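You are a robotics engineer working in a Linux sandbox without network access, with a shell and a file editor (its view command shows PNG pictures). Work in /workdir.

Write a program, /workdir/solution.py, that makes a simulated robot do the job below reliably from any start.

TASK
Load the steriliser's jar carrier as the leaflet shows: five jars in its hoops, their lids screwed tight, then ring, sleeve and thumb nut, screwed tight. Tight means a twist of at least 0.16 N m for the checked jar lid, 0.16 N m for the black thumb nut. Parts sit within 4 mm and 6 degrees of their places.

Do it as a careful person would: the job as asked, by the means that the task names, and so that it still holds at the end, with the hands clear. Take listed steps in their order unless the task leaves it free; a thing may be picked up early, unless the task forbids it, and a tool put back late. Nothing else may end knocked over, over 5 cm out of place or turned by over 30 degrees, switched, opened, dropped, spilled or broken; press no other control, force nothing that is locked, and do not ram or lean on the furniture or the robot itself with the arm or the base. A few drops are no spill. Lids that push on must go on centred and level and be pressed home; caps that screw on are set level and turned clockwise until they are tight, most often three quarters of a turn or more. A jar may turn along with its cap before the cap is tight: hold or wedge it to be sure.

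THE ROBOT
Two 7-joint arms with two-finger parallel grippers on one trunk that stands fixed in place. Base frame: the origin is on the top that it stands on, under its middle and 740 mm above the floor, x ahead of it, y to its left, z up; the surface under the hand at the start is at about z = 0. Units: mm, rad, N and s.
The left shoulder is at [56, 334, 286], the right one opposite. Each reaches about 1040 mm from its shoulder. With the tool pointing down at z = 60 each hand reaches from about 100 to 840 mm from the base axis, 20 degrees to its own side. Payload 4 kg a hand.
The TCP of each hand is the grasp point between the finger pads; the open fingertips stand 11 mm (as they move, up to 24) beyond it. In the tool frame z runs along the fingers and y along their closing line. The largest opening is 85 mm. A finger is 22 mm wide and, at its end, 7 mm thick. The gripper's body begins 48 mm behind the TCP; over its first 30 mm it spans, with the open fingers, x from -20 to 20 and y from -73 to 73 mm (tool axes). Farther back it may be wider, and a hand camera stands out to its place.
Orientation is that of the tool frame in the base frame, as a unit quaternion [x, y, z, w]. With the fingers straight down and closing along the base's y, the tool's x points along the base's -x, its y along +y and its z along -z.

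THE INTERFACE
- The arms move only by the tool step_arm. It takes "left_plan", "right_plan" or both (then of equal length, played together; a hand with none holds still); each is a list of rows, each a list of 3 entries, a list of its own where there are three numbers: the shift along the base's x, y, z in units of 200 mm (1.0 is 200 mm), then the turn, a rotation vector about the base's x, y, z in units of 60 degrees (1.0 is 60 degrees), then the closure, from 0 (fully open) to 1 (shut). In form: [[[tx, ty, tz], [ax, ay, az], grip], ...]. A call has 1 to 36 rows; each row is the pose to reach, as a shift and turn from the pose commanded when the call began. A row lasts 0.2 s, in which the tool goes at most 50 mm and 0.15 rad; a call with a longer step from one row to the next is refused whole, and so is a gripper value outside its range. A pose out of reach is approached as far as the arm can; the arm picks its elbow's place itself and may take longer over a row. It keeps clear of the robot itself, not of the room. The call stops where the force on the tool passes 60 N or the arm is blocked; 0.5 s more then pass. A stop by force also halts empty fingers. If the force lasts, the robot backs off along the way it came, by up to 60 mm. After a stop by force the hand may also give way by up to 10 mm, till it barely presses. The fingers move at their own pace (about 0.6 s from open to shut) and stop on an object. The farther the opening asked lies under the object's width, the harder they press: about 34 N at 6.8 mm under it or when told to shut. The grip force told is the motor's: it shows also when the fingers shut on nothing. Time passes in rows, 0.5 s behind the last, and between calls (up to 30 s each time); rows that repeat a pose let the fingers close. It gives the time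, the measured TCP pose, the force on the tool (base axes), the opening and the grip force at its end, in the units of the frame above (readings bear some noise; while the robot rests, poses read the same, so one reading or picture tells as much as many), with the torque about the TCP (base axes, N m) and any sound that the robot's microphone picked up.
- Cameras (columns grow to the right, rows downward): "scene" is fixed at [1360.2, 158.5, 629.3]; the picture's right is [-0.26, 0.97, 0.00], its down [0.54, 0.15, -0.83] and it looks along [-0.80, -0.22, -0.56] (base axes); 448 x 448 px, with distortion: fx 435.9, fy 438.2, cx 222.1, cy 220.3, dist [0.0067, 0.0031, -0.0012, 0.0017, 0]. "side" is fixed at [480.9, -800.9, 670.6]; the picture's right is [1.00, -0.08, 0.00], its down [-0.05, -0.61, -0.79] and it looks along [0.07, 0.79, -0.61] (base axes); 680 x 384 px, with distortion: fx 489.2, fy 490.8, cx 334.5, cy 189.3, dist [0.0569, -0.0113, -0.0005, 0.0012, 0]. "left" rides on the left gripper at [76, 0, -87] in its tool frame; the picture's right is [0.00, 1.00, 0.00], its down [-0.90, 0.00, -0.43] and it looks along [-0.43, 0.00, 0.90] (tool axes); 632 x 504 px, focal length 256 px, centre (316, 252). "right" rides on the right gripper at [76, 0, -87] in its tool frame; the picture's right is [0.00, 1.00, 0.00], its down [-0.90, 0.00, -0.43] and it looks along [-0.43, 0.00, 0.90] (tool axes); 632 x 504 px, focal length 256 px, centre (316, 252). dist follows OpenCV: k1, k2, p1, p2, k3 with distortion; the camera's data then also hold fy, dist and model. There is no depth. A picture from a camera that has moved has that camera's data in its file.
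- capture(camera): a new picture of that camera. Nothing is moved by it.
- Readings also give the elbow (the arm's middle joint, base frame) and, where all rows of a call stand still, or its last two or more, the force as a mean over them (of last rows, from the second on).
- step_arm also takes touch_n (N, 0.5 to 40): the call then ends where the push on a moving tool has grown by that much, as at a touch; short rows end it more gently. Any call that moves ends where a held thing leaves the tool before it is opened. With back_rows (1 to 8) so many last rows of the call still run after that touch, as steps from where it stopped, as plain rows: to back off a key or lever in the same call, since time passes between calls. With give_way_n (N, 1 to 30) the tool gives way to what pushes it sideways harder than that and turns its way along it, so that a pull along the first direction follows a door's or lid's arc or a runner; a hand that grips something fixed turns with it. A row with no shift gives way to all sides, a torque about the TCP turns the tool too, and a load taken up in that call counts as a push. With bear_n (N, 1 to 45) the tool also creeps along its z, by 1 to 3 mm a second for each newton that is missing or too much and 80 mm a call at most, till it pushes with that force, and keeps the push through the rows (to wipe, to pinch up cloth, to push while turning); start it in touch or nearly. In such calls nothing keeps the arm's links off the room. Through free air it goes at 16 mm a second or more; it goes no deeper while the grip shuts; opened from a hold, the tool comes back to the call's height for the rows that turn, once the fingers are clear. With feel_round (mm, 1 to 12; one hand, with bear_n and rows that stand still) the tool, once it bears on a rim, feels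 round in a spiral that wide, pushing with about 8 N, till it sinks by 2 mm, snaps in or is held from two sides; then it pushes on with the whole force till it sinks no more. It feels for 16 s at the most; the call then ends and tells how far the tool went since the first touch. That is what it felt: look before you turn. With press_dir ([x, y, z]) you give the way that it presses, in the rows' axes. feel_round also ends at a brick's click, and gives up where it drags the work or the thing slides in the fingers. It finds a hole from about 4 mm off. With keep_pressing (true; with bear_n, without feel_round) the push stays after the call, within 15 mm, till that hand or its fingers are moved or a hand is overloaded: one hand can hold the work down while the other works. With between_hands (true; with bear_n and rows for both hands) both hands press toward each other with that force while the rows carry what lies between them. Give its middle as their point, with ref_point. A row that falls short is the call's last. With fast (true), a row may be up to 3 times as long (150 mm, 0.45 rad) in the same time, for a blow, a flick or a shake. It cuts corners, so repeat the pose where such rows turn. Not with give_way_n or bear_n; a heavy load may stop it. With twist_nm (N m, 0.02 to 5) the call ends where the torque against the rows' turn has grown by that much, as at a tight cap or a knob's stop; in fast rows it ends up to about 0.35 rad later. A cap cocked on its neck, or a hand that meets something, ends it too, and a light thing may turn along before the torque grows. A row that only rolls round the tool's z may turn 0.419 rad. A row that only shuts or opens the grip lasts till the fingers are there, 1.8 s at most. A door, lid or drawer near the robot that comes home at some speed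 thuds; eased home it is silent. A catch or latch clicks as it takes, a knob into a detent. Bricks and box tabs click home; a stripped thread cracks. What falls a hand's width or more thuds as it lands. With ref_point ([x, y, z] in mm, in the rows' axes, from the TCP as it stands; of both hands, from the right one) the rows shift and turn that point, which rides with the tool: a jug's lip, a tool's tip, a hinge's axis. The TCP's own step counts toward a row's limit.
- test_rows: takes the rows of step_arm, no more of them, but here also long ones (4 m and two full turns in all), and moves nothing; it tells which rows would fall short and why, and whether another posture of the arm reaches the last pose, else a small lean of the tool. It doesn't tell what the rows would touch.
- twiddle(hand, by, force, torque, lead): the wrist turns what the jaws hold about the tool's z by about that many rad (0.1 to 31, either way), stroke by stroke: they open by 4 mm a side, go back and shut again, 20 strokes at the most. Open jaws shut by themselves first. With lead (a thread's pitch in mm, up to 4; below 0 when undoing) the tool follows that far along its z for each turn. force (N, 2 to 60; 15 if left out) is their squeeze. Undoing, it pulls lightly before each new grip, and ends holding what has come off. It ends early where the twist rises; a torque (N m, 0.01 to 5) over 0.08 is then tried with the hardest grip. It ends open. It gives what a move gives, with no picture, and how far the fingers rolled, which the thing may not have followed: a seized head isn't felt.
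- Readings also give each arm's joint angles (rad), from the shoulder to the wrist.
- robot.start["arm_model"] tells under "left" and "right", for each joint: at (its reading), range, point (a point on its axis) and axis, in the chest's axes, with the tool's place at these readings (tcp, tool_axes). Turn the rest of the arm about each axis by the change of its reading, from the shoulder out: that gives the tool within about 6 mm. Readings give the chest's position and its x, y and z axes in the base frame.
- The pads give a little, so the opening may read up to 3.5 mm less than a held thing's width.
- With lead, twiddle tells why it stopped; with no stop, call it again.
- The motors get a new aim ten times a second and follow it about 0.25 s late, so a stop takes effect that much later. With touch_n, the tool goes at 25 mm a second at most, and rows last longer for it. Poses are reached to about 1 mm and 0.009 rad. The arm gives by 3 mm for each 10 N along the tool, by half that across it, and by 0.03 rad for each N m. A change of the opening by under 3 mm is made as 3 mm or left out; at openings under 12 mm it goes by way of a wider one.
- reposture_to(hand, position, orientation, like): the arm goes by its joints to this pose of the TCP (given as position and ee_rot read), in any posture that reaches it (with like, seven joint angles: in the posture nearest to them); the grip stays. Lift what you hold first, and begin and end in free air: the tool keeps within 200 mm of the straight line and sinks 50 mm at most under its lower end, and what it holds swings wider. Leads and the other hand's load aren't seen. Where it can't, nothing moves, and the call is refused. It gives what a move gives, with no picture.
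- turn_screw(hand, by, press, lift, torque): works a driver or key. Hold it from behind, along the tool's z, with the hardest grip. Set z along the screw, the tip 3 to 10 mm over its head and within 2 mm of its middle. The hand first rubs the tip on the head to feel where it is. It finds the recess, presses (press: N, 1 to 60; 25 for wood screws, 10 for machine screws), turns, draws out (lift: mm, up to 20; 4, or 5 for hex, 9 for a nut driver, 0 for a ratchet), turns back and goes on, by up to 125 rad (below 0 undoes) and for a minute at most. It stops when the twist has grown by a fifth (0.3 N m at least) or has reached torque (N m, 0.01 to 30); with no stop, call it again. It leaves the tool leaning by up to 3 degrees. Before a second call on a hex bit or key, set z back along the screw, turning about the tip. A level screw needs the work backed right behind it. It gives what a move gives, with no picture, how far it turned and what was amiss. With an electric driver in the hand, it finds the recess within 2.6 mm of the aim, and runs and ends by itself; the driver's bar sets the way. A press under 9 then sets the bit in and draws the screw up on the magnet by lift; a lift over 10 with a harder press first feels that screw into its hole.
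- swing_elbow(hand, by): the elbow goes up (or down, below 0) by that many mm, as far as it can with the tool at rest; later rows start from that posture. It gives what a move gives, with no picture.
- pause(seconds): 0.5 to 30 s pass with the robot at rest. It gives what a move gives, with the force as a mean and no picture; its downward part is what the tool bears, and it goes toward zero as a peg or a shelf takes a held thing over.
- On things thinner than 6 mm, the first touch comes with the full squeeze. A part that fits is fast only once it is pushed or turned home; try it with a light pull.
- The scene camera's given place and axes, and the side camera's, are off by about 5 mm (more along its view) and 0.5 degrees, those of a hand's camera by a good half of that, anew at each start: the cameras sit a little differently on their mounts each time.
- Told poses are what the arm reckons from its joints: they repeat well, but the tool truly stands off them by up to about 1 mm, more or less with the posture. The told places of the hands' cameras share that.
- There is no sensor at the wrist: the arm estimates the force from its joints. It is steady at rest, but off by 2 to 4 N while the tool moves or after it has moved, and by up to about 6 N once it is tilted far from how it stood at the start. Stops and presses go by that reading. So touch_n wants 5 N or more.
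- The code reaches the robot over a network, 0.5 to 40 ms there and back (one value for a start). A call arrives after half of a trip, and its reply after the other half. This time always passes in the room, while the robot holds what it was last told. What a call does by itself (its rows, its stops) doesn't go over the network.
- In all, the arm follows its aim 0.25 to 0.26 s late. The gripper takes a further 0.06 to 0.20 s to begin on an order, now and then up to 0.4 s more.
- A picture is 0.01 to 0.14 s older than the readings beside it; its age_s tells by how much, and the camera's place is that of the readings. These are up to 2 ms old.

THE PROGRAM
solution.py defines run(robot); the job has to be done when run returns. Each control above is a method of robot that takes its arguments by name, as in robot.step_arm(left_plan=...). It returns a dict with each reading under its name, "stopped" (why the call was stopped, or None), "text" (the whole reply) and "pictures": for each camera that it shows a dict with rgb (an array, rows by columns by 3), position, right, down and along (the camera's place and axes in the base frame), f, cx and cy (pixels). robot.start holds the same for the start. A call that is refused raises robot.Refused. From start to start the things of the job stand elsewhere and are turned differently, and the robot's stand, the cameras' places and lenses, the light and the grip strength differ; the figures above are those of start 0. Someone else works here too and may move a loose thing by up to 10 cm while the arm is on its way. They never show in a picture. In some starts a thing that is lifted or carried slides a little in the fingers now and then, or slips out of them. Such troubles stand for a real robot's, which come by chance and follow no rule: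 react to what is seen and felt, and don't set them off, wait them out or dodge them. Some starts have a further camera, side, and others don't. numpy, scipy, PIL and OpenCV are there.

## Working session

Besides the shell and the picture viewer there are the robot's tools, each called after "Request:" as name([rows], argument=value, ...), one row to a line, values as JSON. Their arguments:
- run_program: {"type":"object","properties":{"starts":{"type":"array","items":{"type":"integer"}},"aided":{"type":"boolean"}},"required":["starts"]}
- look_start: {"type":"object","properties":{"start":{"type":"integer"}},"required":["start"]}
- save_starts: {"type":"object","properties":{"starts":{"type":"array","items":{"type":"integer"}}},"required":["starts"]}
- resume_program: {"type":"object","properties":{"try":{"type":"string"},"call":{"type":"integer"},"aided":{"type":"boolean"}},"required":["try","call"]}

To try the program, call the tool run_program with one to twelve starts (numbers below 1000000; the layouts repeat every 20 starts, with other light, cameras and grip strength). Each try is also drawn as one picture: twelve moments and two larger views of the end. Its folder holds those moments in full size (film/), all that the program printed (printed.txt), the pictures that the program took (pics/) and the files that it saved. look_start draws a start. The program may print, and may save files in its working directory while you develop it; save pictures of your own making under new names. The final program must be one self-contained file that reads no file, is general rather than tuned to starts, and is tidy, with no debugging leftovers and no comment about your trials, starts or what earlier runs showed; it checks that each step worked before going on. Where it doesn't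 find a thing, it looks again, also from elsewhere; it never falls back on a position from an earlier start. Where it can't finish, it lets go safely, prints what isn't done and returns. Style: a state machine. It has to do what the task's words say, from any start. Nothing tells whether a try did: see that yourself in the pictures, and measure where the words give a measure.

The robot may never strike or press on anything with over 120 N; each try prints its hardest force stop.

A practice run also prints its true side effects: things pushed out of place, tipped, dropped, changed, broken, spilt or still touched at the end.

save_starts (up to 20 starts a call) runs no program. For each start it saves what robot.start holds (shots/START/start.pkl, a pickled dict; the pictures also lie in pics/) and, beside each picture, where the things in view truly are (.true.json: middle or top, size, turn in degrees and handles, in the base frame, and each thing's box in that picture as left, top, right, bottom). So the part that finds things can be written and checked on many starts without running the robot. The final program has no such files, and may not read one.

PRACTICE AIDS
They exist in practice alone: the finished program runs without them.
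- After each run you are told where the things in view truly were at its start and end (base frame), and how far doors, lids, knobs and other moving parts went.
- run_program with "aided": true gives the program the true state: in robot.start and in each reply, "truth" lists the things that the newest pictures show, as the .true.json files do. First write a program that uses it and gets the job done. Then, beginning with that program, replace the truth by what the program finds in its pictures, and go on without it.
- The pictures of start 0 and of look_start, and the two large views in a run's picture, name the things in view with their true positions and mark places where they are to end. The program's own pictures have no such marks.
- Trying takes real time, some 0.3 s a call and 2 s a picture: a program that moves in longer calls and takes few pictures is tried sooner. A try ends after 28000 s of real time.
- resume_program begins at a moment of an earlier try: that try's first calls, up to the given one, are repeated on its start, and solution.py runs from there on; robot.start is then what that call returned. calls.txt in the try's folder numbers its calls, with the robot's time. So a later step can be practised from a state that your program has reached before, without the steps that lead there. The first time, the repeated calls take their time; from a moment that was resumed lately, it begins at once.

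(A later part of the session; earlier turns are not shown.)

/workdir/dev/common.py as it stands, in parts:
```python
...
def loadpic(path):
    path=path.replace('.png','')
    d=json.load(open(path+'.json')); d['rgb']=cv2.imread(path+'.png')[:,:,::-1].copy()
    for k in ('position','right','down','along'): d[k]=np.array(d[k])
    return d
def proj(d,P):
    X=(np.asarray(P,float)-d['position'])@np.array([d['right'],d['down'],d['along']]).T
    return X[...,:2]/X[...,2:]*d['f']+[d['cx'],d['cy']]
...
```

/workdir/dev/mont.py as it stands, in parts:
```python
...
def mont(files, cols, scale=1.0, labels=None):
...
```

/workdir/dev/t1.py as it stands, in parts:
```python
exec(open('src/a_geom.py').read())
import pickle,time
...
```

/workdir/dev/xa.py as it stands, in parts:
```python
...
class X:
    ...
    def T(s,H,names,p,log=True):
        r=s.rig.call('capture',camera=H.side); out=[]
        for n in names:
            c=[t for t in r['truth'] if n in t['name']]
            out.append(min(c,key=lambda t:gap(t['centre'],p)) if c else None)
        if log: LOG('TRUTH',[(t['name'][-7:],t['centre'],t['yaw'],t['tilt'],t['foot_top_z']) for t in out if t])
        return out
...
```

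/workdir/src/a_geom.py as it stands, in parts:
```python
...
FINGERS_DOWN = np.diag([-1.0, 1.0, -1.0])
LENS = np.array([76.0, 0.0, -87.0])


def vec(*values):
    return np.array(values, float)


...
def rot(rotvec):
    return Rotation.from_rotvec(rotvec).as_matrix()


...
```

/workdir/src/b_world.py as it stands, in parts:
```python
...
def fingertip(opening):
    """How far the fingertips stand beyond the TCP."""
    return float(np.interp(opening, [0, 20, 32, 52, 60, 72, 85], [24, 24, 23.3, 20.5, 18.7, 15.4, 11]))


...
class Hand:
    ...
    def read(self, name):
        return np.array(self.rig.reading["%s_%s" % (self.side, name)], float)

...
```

```bash
cd /workdir; grep -h "TROUBLE\|UNSEEN" runs/02[123]*/log.txt | cut -c1-150 | head -20; du -sh runs; df -h . | tail -1
cat dev/mont.py
cat > dev/data.py <<'E'
import sys,glob,json,pickle
sys.path.insert(0,'/workdir/dev')
from common import *
KN={'small rillettes jar':'jar','checked jar lid':'lid','clamping ring':'ring','wooden sleeve':'sleeve','black thumb nut':'nut','jar carrier':'carrier','leaflet':'leaflet','jar board':'board'}
def rundir(s): return glob.glob('/workdir/runs/02[123]_start%d'%s)[0]
def recs(s):
    d=rundir(s); out=json.load(open(d+'/rec.json'))
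    for r in out:
        r['path']='%s/pics/%03d_%s'%(d,r['n']+1,r['cam'])
        r['truth']=[dict(t,k=KN[t['name']]) for t in r['truth'] if t['name'] in KN]
        r['t']=r['tag'] if isinstance(r['tag'],str) else r['tag'][0]
    return out
E
python3 -c "
import sys; sys.path.insert(0,'dev')
from data import *
for s in range(20,40):
    R=recs(s); print(s,len(R),[r['cam'] for r in R if r['t']=='survey'], sum(r['t']=='calib' for r in R), all(os.path.exists(r['path']+'.png') for r in R))
print(recs(20)[0]['truth'][:2]); print(open(recs(20)[0]['path']+'.json').read()); print(open(recs(20)[6]['path']+'.json').read())
"; ls runs/022_start20 runs/022_start20/pics | head -30
```

```text
660M	runs
/dev/vda        252G  2.2G   80G   3% /
import sys, cv2, numpy as np
def mont(files, cols, scale=1.0, labels=None):
    ims=[]
    for i,f in enumerate(files):
        im=cv2.imread(f) if isinstance(f,str) else f.copy()
        if im is None: im=np.zeros((10,10,3),np.uint8)
        if scale!=1: im=cv2.resize(im,None,fx=scale,fy=scale,interpolation=cv2.INTER_AREA if scale<1 else cv2.INTER_CUBIC)
        if labels: cv2.putText(im,str(labels[i]),(4,16),0,0.55,(0,255,255),2)
        ims.append(im)
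    h=max(i.shape[0] for i in ims); w=max(i.shape[1] for i in ims)
    rows=(len(ims)+cols-1)//cols
    out=np.zeros((rows*h,cols*w,3),np.uint8)
    for k,im in enumerate(ims):
        r,c=divmod(k,cols); out[r*h:r*h+im.shape[0],c*w:c*w+im.shape[1]]=im
    return out
20 40 ['right', 'right', 'right', 'left', 'left', 'left', 'scene', 'side'] 6 False
21 40 ['right', 'right', 'right', 'left', 'left', 'left', 'scene', 'side'] 6 False
22 40 ['right', 'right', 'right', 'left', 'left', 'left', 'scene', 'side'] 6 False
23 40 ['right', 'right', 'right', 'left', 'left', 'left', 'scene', 'side'] 6 False
24 40 ['right', 'right', 'right', 'left', 'left', 'left', 'scene', 'side'] 6 False
25 40 ['right', 'right', 'right', 'left', 'left', 'left', 'scene', 'side'] 6 False
26 40 ['right', 'right', 'right', 'left', 'left', 'left', 'scene', 'side'] 6 False
27 40 ['right', 'right', 'right', 'left', 'left', 'left', 'scene', 'side'] 6 False
28 40 ['right', 'right', 'right', 'left', 'left', 'left', 'scene', 'side'] 6 False
29 40 ['right', 'right', 'right', 'left', 'left', 'left', 'scene', 'side'] 6 False
30 40 ['right', 'right', 'right', 'left', 'left', 'left', 'scene', 'side'] 6 False
31 40 ['right', 'right', 'right', 'left', 'left', 'left', 'scene', 'side'] 6 False
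32 40 ['right', 'right', 'right', 'left', 'left', 'left', 'scene', 'side'] 6 False
33 40 ['right', 'right', 'right', 'left', 'left', 'left', 'scene', 'side'] 6 False
34 40 ['right', 'right', 'right', 'left', 'left', 'left', 'scene', 'side'] 6 False
35 40 ['right', 'right', 'right', 'left', 'left', 'left', 'scene', 'side'] 6 False
36 40 ['right', 'right', 'right', 'left', 'left', 'left', 'scene', 'side'] 6 False
37 40 ['right', 'right', 'right', 'left', 'left', 'left', 'scene', 'side'] 6 False
38 40 ['right', 'right', 'right', 'left', 'left', 'left', 'scene', 'side'] 6 False
39 40 ['right', 'right', 'right', 'left', 'left', 'left', 'scene', 'side'] 6 False
[{'name': 'jar carrier', 'centre': [463.0, -10.0, 92.0], 'size': [206.0, 206.0, 159.0], 'yaw': 45.0, 'tilt': 0, 'foot_top_z': [12.0, 171.0], 'k': 'carrier'}, {'name': 'small rillettes jar', 'centre': [308.0, -126.0, 45.0], 'size': [54.0, 54.0, 66.0], 'yaw': 91.0, 'tilt': 0, 'foot_top_z': [12.0, 78.0], 'k': 'jar'}]
{"position": [516.9, -328.7, 396.3], "right": [0.0029, -1.0, 0.0018], "down": [-0.8352, -0.0015, 0.5499], "along": [-0.5499, -0.0031, -0.8352], "f": 256.2, "cx": 316.0, "cy": 252.0, "age_s": 0.022}
runs/022_start20:
calls.txt
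film
film.png
log.txt
pics
printed.txt
rec.json
solution.py

runs/022_start20/pics:
000_left.json
000_left.png
000_right.json
000_right.png
000_scene.json
000_scene.png
000_side.json
000_side.png
007_right.json
007_right.png
010_right.json
010_right.png
012_right.json
012_right.png
017_left.json
017_left.png
020_left.json
020_left.png
022_left.jsonTraceback (most recent call last):
  File "<string>", line 6, in <module>
    print(recs(20)[0]['truth'][:2]); print(open(recs(20)[0]['path']+'.json').read()); print(open(recs(20)[6]['path']+'.json').read())
                                                                                            ~~~~^^^^^^^^^^^^^^^^^^^^^^^^^^^^^
FileNotFoundError: [Errno 2] No such file or directory: '/workdir/runs/022_start20/pics/020_scene.json'
```

```bash
cd /workdir; ls runs/022_start20/pics/*.png | xargs -n1 basename | tr '\n' ' '; python3 -c "
import sys; sys.path.insert(0,'dev')
from data import *
print([(r['n'],r['cam']) for r in recs(20)])"; head -30 runs/022_start20/calls.txt | cut -c1-100
```

```text
000_left.png 000_right.png 000_scene.png 000_side.png 007_right.png 010_right.png 012_right.png 017_left.png 020_left.png 022_left.png 025_scene.png 026_side.png 028_right.png 031_right.png 034_right.png 036_right.png 038_right.png 041_right.png 043_right.png 045_right.png 047_right.png 050_right.png 052_right.png 054_right.png 056_right.png 059_right.png 061_right.png 063_right.png 065_right.png 068_right.png 070_right.png 077_left.png 079_left.png 082_left.png 084_left.png 086_left.png 090_left.png 092_left.png 094_left.png 096_left.png 099_left.png 101_left.png 103_left.png 105_left.png [(6, 'right'), (8, 'right'), (10, 'right'), (13, 'left'), (15, 'left'), (17, 'left'), (19, 'scene'), (20, 'side'), (22, 'right'), (24, 'right'),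 (26, 'right'), (28, 'right'), (30, 'right'), (32, 'right'), (34, 'right'), (36, 'right'), (38, 'right'), (40, 'right'), (42, 'right'), (44, 'right'), (46, 'right'), (48, 'right'), (50, 'right'), (52, 'right'), (54, 'right'), (56, 'right'), (58, 'right'), (62, 'left'), (64, 'left'), (66, 'left'), (68, 'left'), (70, 'left'), (73, 'left'), (75, 'left'), (77, 'left'), (79, 'left'), (81, 'left'), (83, 'left'), (85, 'left'), (87, 'left')]
1 1.2 s step_arm
2 2.1 s step_arm
3 15.4 s reposture_to
4 23.5 s reposture_to
5 23.5 s capture
6 31.8 s reposture_to
7 31.8 s capture
8 34.4 s reposture_to
9 34.4 s capture
10 38.6 s reposture_to
11 45.0 s reposture_to
12 45.0 s capture
13 53.1 s reposture_to
14 53.1 s capture
15 56.3 s reposture_to
16 56.4 s capture
17 60.7 s reposture_to
18 60.7 s capture
19 60.7 s capture
20 64.5 s reposture_to
21 64.5 s capture
22 71.1 s reposture_to
23 71.1 s capture
24 77.7 s reposture_to
25 77.7 s capture
26 79.7 s reposture_to
27 79.7 s capture
28 80.6 s step_arm
29 80.6 s capture
30 85.4 s reposture_to
```

```bash
cd /workdir; python3 - <<'E'
import re
s=open('dev/data.py').read()
s=s.replace("    for r in out:\n        r['path']='%s/pics/%03d_%s'%(d,r['n']+1,r['cam'])\n","    files=sorted(f[:-4] for f in glob.glob(d+'/pics/*.png') if '/000_' not in f); assert len(files)==len(out)\n    for r,f in zip(out,files):\n        r['path']=f; assert f.endswith(r['cam'])\n")
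open('dev/data.py','w').write(s)
E
python3 -c "
import sys; sys.path.insert(0,'dev')
from data import *
print(open(recs(20)[6]['path']+'.json').read())
R=recs(30)
cv2.imwrite('v/a.png',mont([r['path']+'.png' for r in R[:8]],3,0.85))
cv2.imwrite('v/b.png',mont([r['path']+'.png' for r in R[8:]][:12],4,0.65))
"
```

```text
{"position": [581.2, -694.2, 838.0], "right": [0.9956, 0.0939, 0.0], "down": [0.0699, -0.7404, -0.6685], "along": [-0.0628, 0.6656, -0.7437], "f": 478.6, "cx": 222.1, "cy": 220.3, "fy": 481.2, "dist": [0.0067, 0.0031, -0.0012, 0.0017, 0], "model": "radial", "age_s": 0.087}
```

View /workdir/v/a.png

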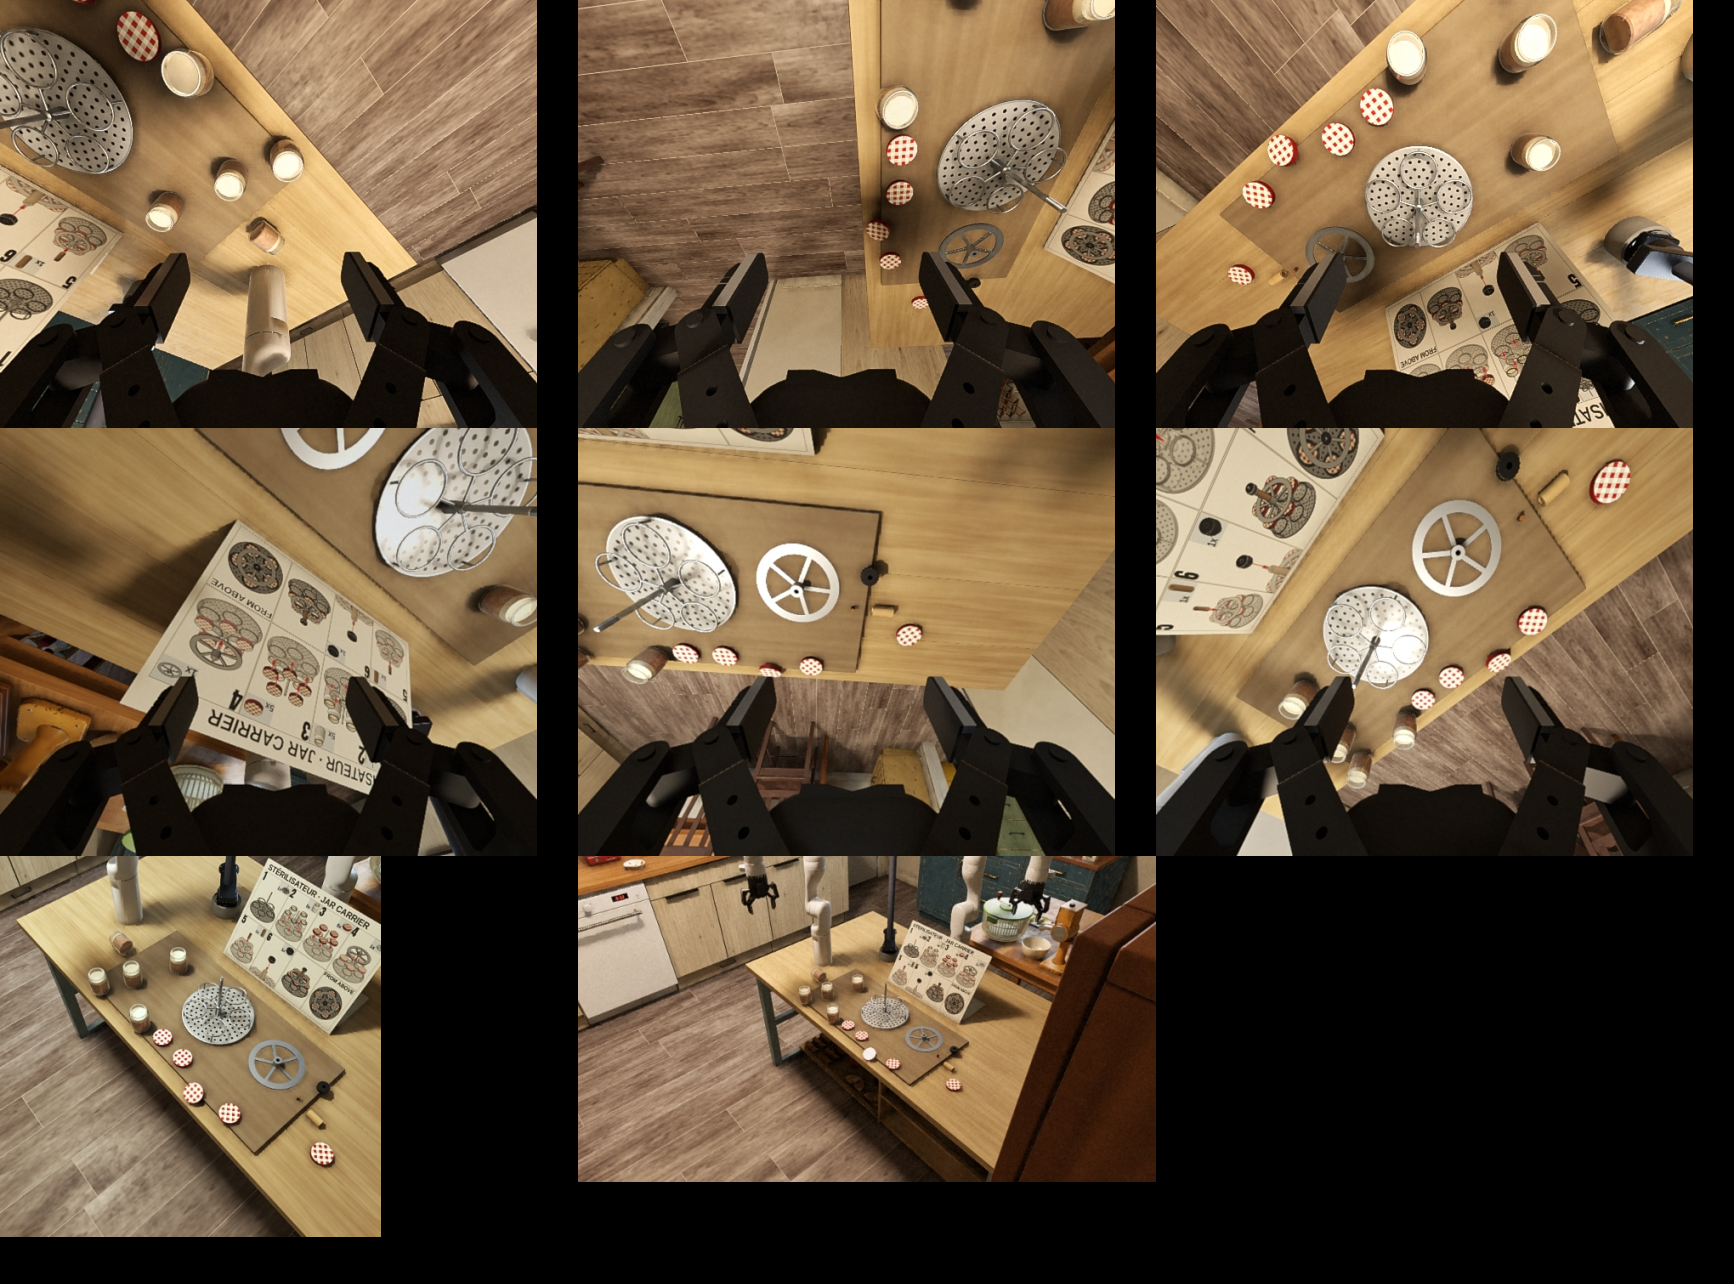

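View /workdir/v/b.png

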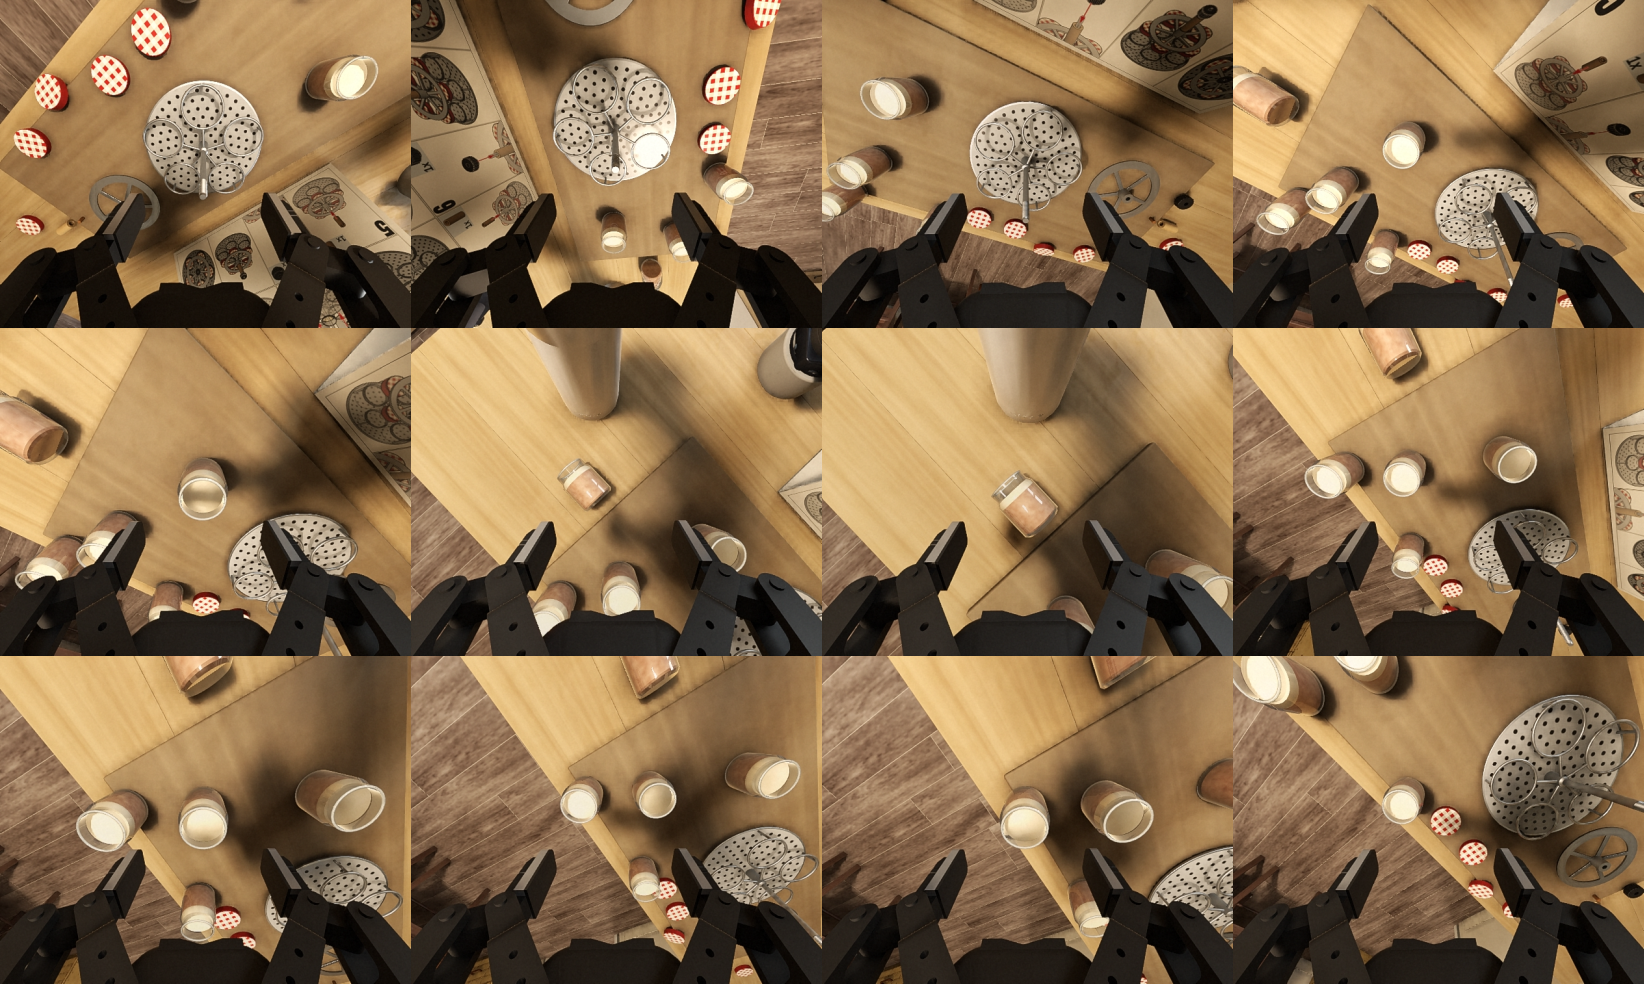

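```bash
cd /workdir; cat > dev/crop.py <<'E'
import sys; sys.path.insert(0,'/workdir/dev')
from data import *
kind=sys.argv[1]; tag=sys.argv[2]; half=float(sys.argv[3]); ims=[]; lab=[]
rng=np.random.default_rng(int(sys.argv[4]) if len(sys.argv)>4 else 0)
for s in range(20,40):
    c=[r for r in recs(s) if r['t']==tag and r['tag'][1]==kind]; r=c[rng.integers(len(c))]
    d=loadpic(r['path']); P=np.array(r['tag'][2]); u=proj(d,P); k=half*d['f']/((P-d['position'])@d['along'])
    M=np.array([[k/130,0,u[0]-k],[0,k/130,u[1]-k]])
    ims.append(cv2.warpAffine(d['rgb'][:,:,::-1].copy(),M,(260,260),flags=cv2.INTER_CUBIC|cv2.WARP_INVERSE_MAP)); lab.append(s)
cv2.imwrite('/workdir/v/%s.png'%kind,mont(ims,5,1,lab))
E
python3 dev/crop.py jar near 50; python3 dev/crop.py lid near 40; python3 dev/crop.py sleeve near 32;  python3 dev/crop.py nut near 28; python3 dev/crop.py ring near 95
```

```text
(no output)
```

View /workdir/v/jar.png

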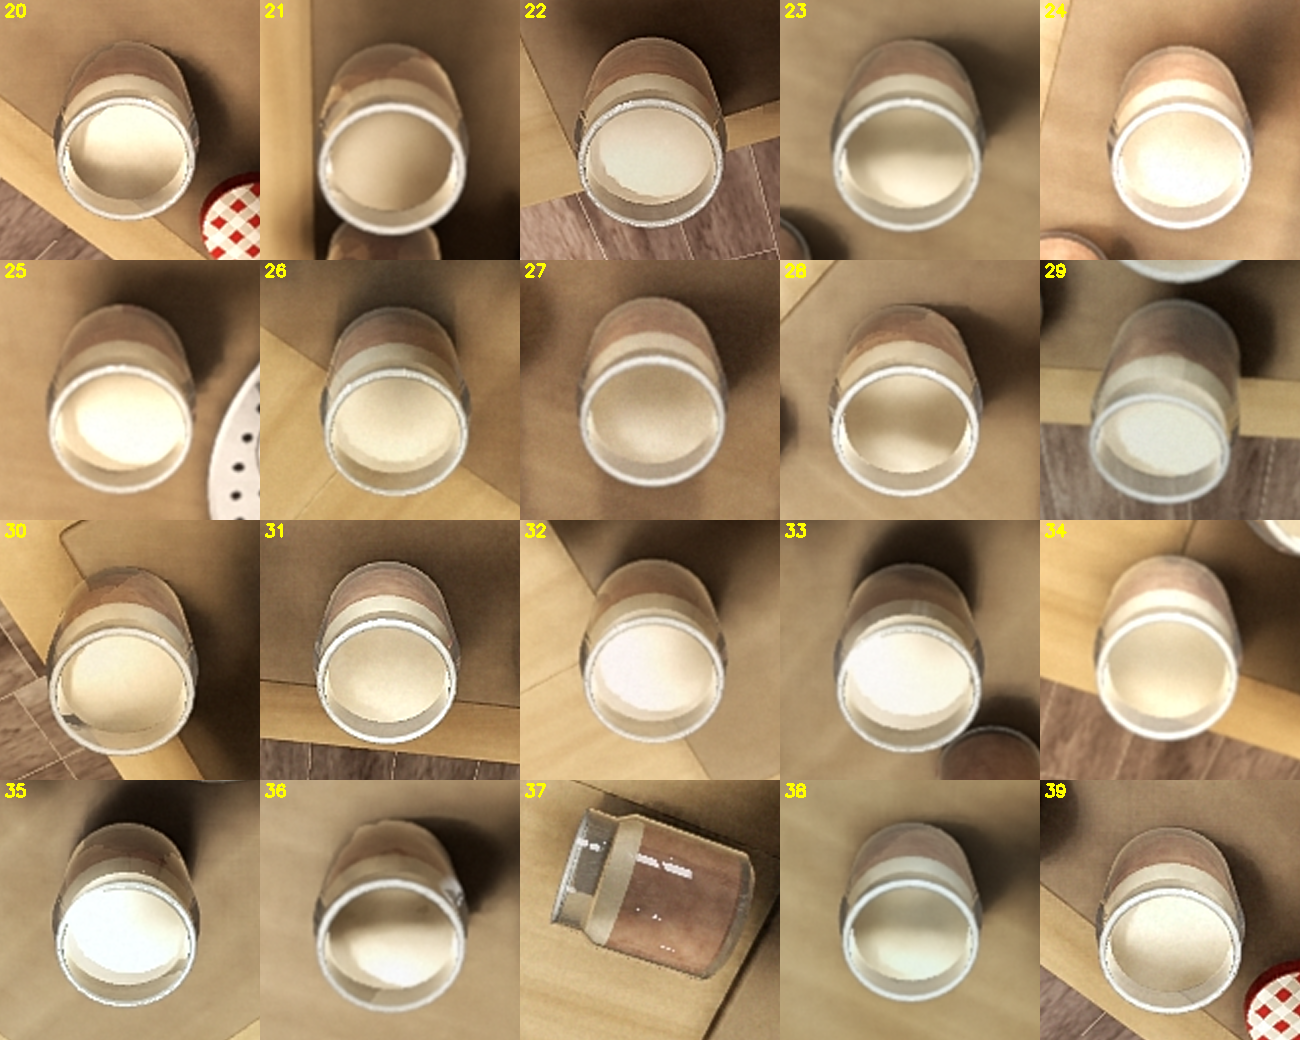

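View /workdir/v/lid.png

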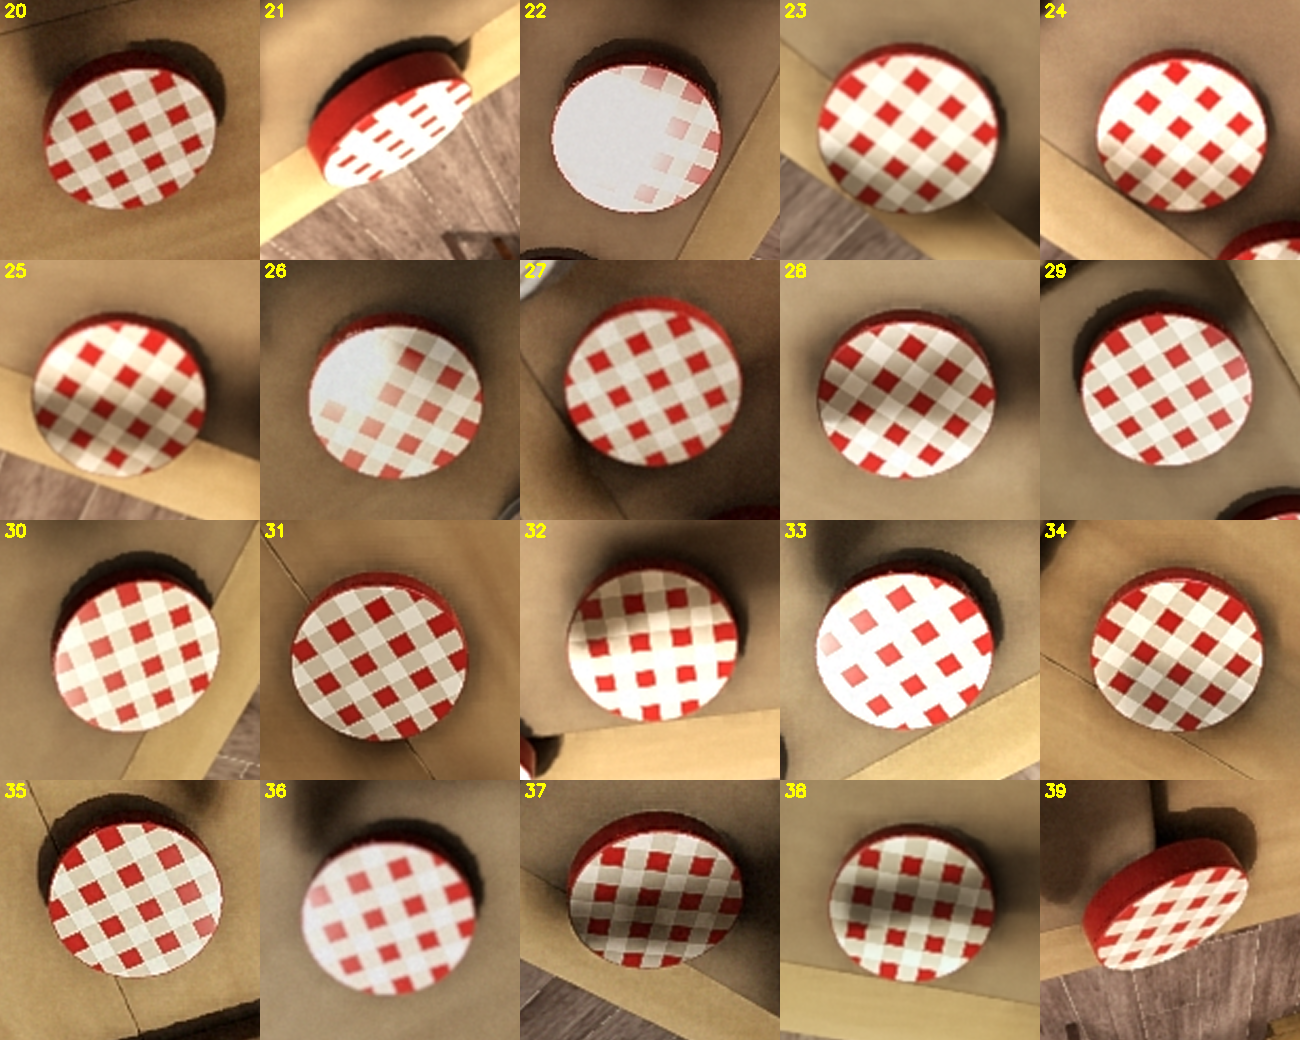

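View /workdir/v/sleeve.png

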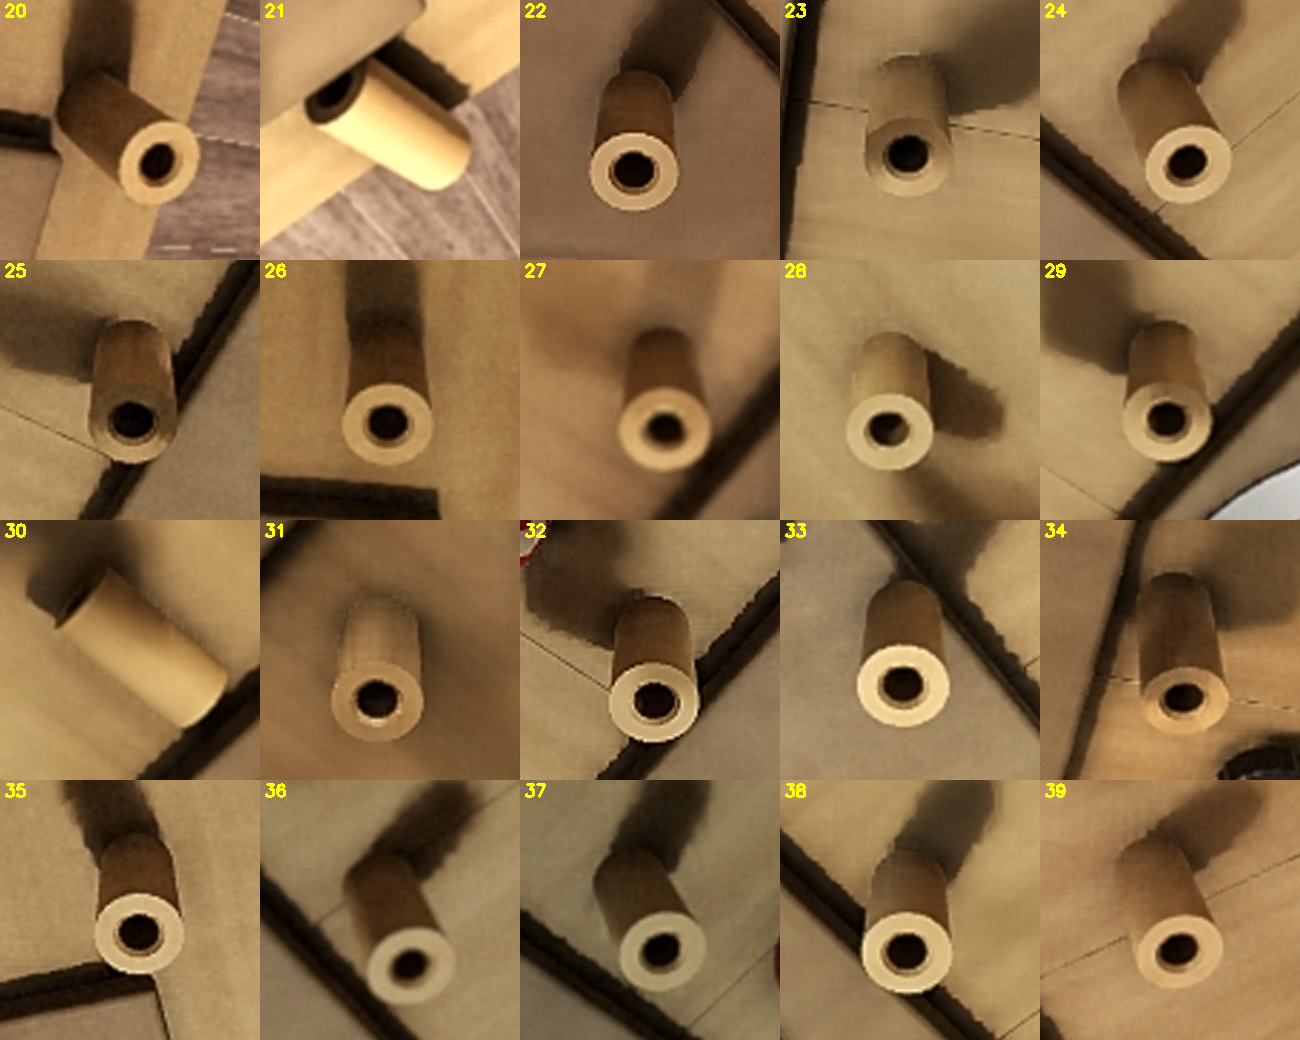

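View /workdir/v/nut.png

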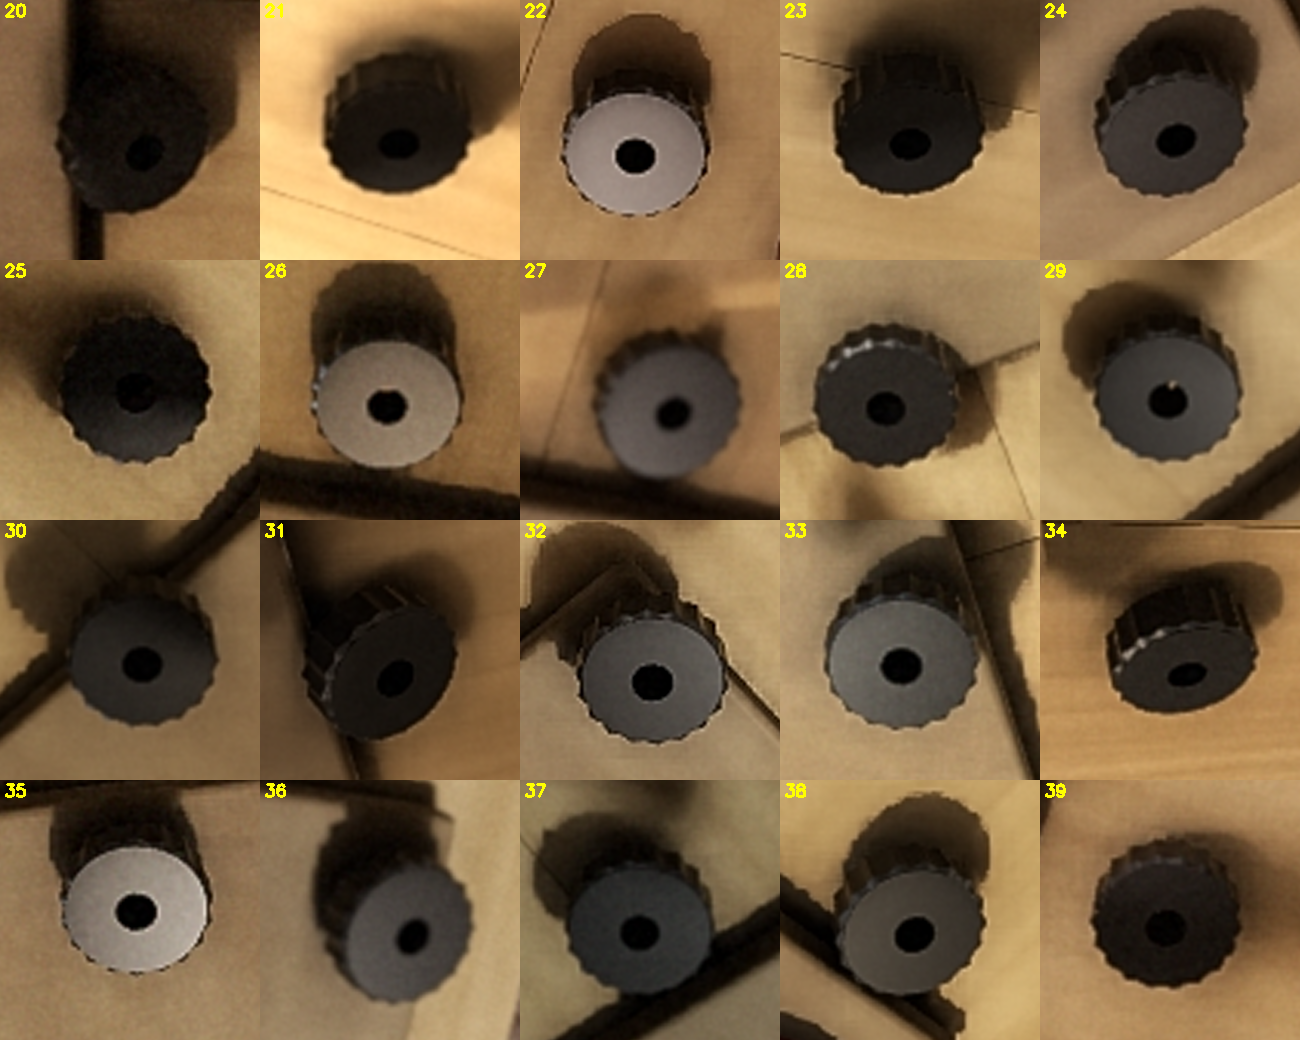

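View /workdir/v/ring.png

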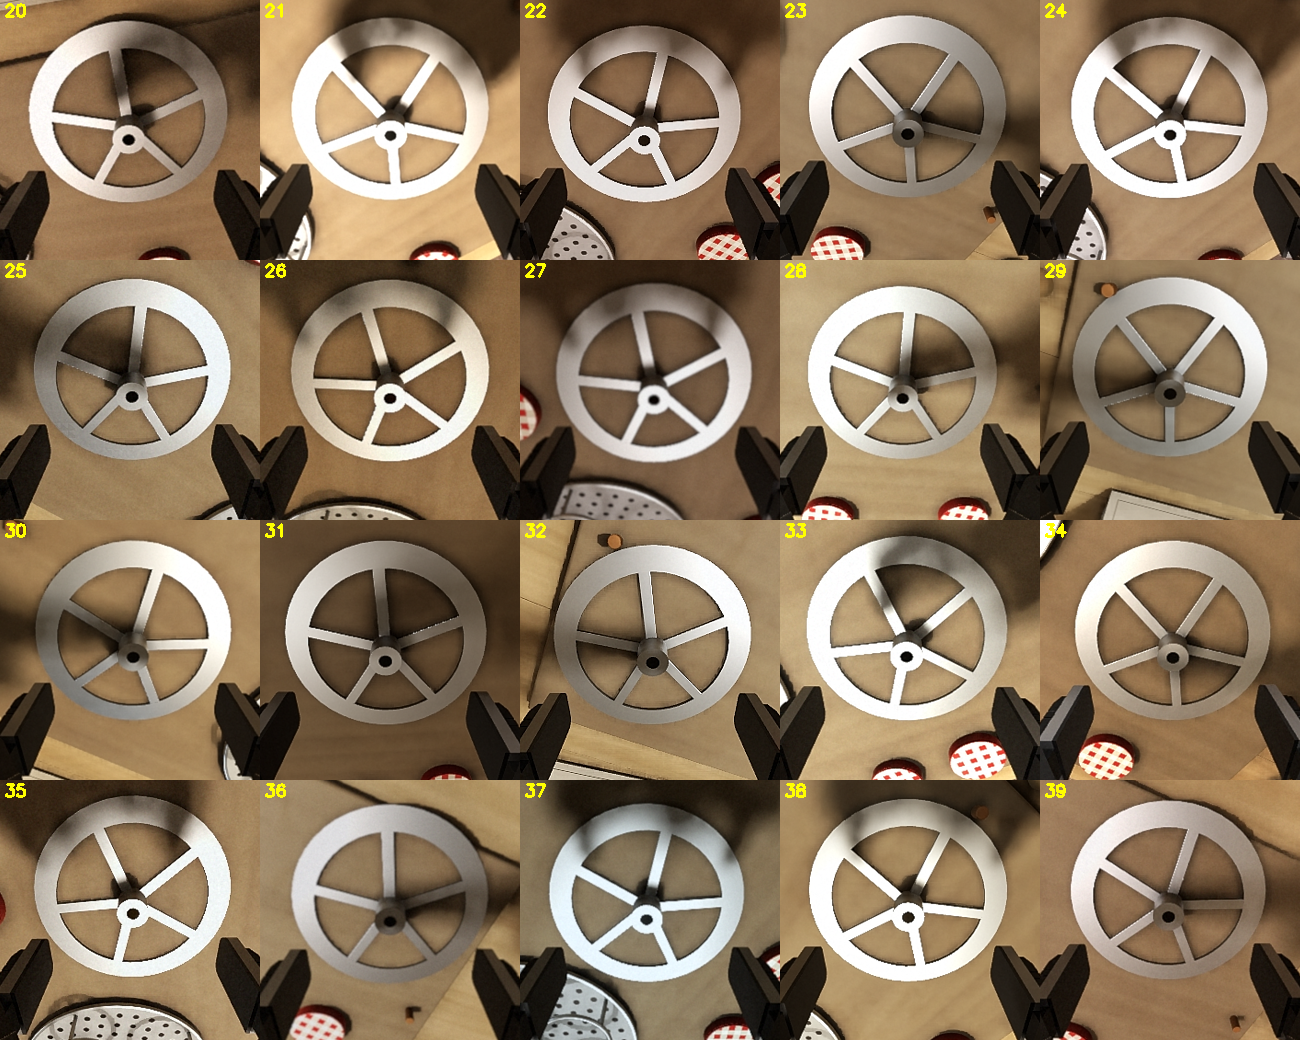

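```bash
cd /workdir; cat > src/c_view.py <<'E'


# ---------------------------------------------------------------- pictures

def blur(image, sigma):
    return cv2.GaussianBlur(image, (0, 0), sigma)


def sample(image, u, v):
    """The image's values at two-dimensional arrays of columns and rows; zero outside."""
    u, v = u.astype(np.float32), v.astype(np.float32)
    return np.concatenate([cv2.remap(image, u[i:i + 30000], v[i:i + 30000], cv2.INTER_LINEAR)
                           for i in range(0, len(u), 30000)])


class View:
    """A picture of a hand's camera; mount is that camera's offset from its told place."""

    def __init__(self, picture, mount, opening):
        self.rgb, self.mount, self.opening = np.asarray(picture["rgb"], np.float32), mount, opening
        self.told = np.array(picture["position"], float), Rotation.from_matrix(
            np.array([picture[axis] for axis in ("right", "down", "along")]).T).as_matrix()
        self.focal, self.middle = picture["f"], vec(picture["cx"], picture["cy"]) - 0.5
        self.edge_maps = {}
        self.clear = self.beside_fingers()

    def camera(self, mount=None):
        mount = self.mount if mount is None else mount
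        return self.told[0] + self.told[1] @ mount[:3], self.told[1] @ rot(mount[3:])

    def pixels(self, local):
        return local[..., :2] / np.maximum(local[..., 2:], 5) * self.focal + self.middle

    def project(self, points, mount=None):
        place, axes = self.camera(mount)
        return self.pixels((points - place) @ axes)

    def on_level(self, pixels, z):
        """Where the rays through these pixels meet the level z."""
        place, axes = self.camera()
        rays = np.concatenate([(pixels - self.middle) / self.focal, np.ones_like(pixels[..., :1])], -1) @ axes.T
        return place + rays * (z - place[2]) / np.minimum(rays[..., 2:], -1e-3)

    def fill(self, image, pixels, value):
        cv2.fillConvexPoly(image, cv2.convexHull(np.clip(pixels, -4000, 4000).round().astype(np.int32)), value)

    def beside_fingers(self):
        """One where the picture shows something else than the gripper."""
        clear = np.ones(self.rgb.shape[:2], np.float32)
        y, tip = self.opening / 2, fingertip(self.opening)
        pad = [(x, y + out, tip - back) for x in (-11.5, 11.5) for out, back in ((0, 0), (8, 0), (0, 40), (15, 38))]
        link = [(x, *yz) for x in (-20, 20) for yz in ((y + 2, tip - 40), (y + 16, tip - 38), (y + 34, tip - 52),
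                                                       (4, -80), (72, -80))]
        body = [(x, side, z) for x, z in ((-20, -48), (20, -48), (38, -88)) for side in (0, 28)]
        for part in pad, link, body:
            for mirror in vec(1, 1, 1), vec(1, -1, 1):
                local = (np.array(part) * mirror - LENS) @ LENS_AXES - self.mount[:3]
                self.fill(clear, self.pixels(local @ rot(self.mount[3:])), 0)
        return cv2.erode(clear, np.ones((5, 5)), borderValue=0)
E
python3 - <<'E'
import json,numpy as np
from scipy.spatial.transform import Rotation
import pickle
for s in (0,5):
    d=pickle.load(open('/workdir/shots/%d/start.pkl'%s,'rb'))
    for h in ('left','right'):
        R=Rotation.from_quat(d[h+'_ee_rot']).as_matrix(); p=d['pictures'][h]
        print((R.T@(np.array(p['position'])-d[h+'_position'])).round(1),(R.T@np.array([p[k] for k in('right','down','along')]).T).T.round(4).tolist(),p['f'],p['cx'],p['cy'],list(p))
E
ls runs/019_start2/pics runs/018_start2/pics runs/003_start0/pics runs/006_start0/pics | grep png | tr '\n' ' '
```

```text
[ 76.2   0.5 -86.6] [[-0.0003, 1.0, 0.0001], [-0.9025, -0.0002, -0.4308], [-0.4308, -0.0003, 0.9025]] 256.2 316.0 252.0 ['position', 'right', 'down', 'along', 'f', 'cx', 'cy', 'age_s', 'rgb']
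[ 76.9  -0.4 -87.3] [[0.0, 1.0, 0.0], [-0.9021, 0.0, -0.4317], [-0.4317, 0.0, 0.9021]] 256.2 316.0 252.0 ['position', 'right', 'down', 'along', 'f', 'cx', 'cy', 'age_s', 'rgb']
[ 76.1  -0.2 -86.3] [[-0.0009, 1.0, -0.0004], [-0.9022, -0.0011, -0.4313], [-0.4313, -0.0001, 0.9022]] 256.2 316.0 252.0 ['position', 'right', 'down', 'along', 'f', 'cx', 'cy', 'age_s', 'rgb']
[ 75.7   0.2 -87.6] [[-0.001, 1.0, 0.0008], [-0.9023, -0.0006, -0.4311], [-0.4311, -0.0012, 0.9023]] 256.2 316.0 252.0 ['position', 'right', 'down', 'along', 'f', 'cx', 'cy', 'age_s', 'rgb']
000_left.png 000_right.png 000_scene.png 000_side.png 005_right.png 007_right.png 010_right.png 012_right.png 014_right.png 017_right.png 019_right.png 021_right.png 024_right.png 026_right.png 028_right.png 031_right.png 035_left.png 037_left.png 039_left.png 042_left.png 044_left.png 051_left.png 054_left.png 055_side.png 000_left.png 000_right.png 000_scene.png 000_side.png 010_right.png 012_right.png 023_right.png 032_right.png 040_right.png 044_right.png 051_right.png 495_scene.png 498_left.png 505_left.png 507_left.png 510_left.png 512_left.png 514_left.png 515_left.png 516_scene.png 519_left.png 523_left.png 530_left.png 532_left.png 535_left.png 537_left.png 539_left.png 542_left.png 545_left.png 548_left.png 551_left.png 558_left.png 560_left.png 564_left.png 571_left.png 579_left.png 586_left.png 593_left.png 601_left.png 608_left.png 615_left.png 
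```

```bash
cd /workdir; python3 - <<'E'
s=open('src/a_geom.py').read()
if 'LENS_AXES' not in s:
    s=s.replace("LENS = np.array([76.0, 0.0, -87.0])\n","LENS = np.array([76.0, 0.0, -87.0])\nLENS_AXES = np.array([[0, -0.9022, -0.4313], [1, 0, 0], [0, -0.4313, 0.9022]])\n")
    open('src/a_geom.py','w').write(s)
E
cat > dev/lib.py <<'E'
import sys,glob; sys.path.insert(0,'/workdir/dev')
from data import *
cv2.setNumThreads(1)
for _f in sorted(glob.glob('/workdir/src/*.py')): exec(compile(open(_f).read(),_f,'exec'))
E
cat > dev/m1.py <<'E'
exec(open('/workdir/dev/lib.py').read())
ims=[]
for p,w in (('022_start30/pics/028_right',85),('003_start0/pics/014_right',52),('018_start2/pics/510_left',21),('019_start2/pics/535_left',19),('019_start2/pics/558_left',30),('006_start0/pics/023_right',50)):
    f=glob.glob('/workdir/runs/'+p+'.png') or glob.glob('/workdir/runs/*/'+p.split('/',1)[1]+'.png')
    d=loadpic(f[0]); v=View(d,np.zeros(6),w); im=gam(d['rgb'][:,:,::-1].copy())
    e=cv2.morphologyEx(v.clear,cv2.MORPH_GRADIENT,np.ones((2,2)))>0; im[e]=(0,255,0); ims.append(im[150:])
cv2.imwrite('/workdir/v/a.png',mont(ims,2,1))
E
python3 dev/m1.py
```

```text
(no output)
```

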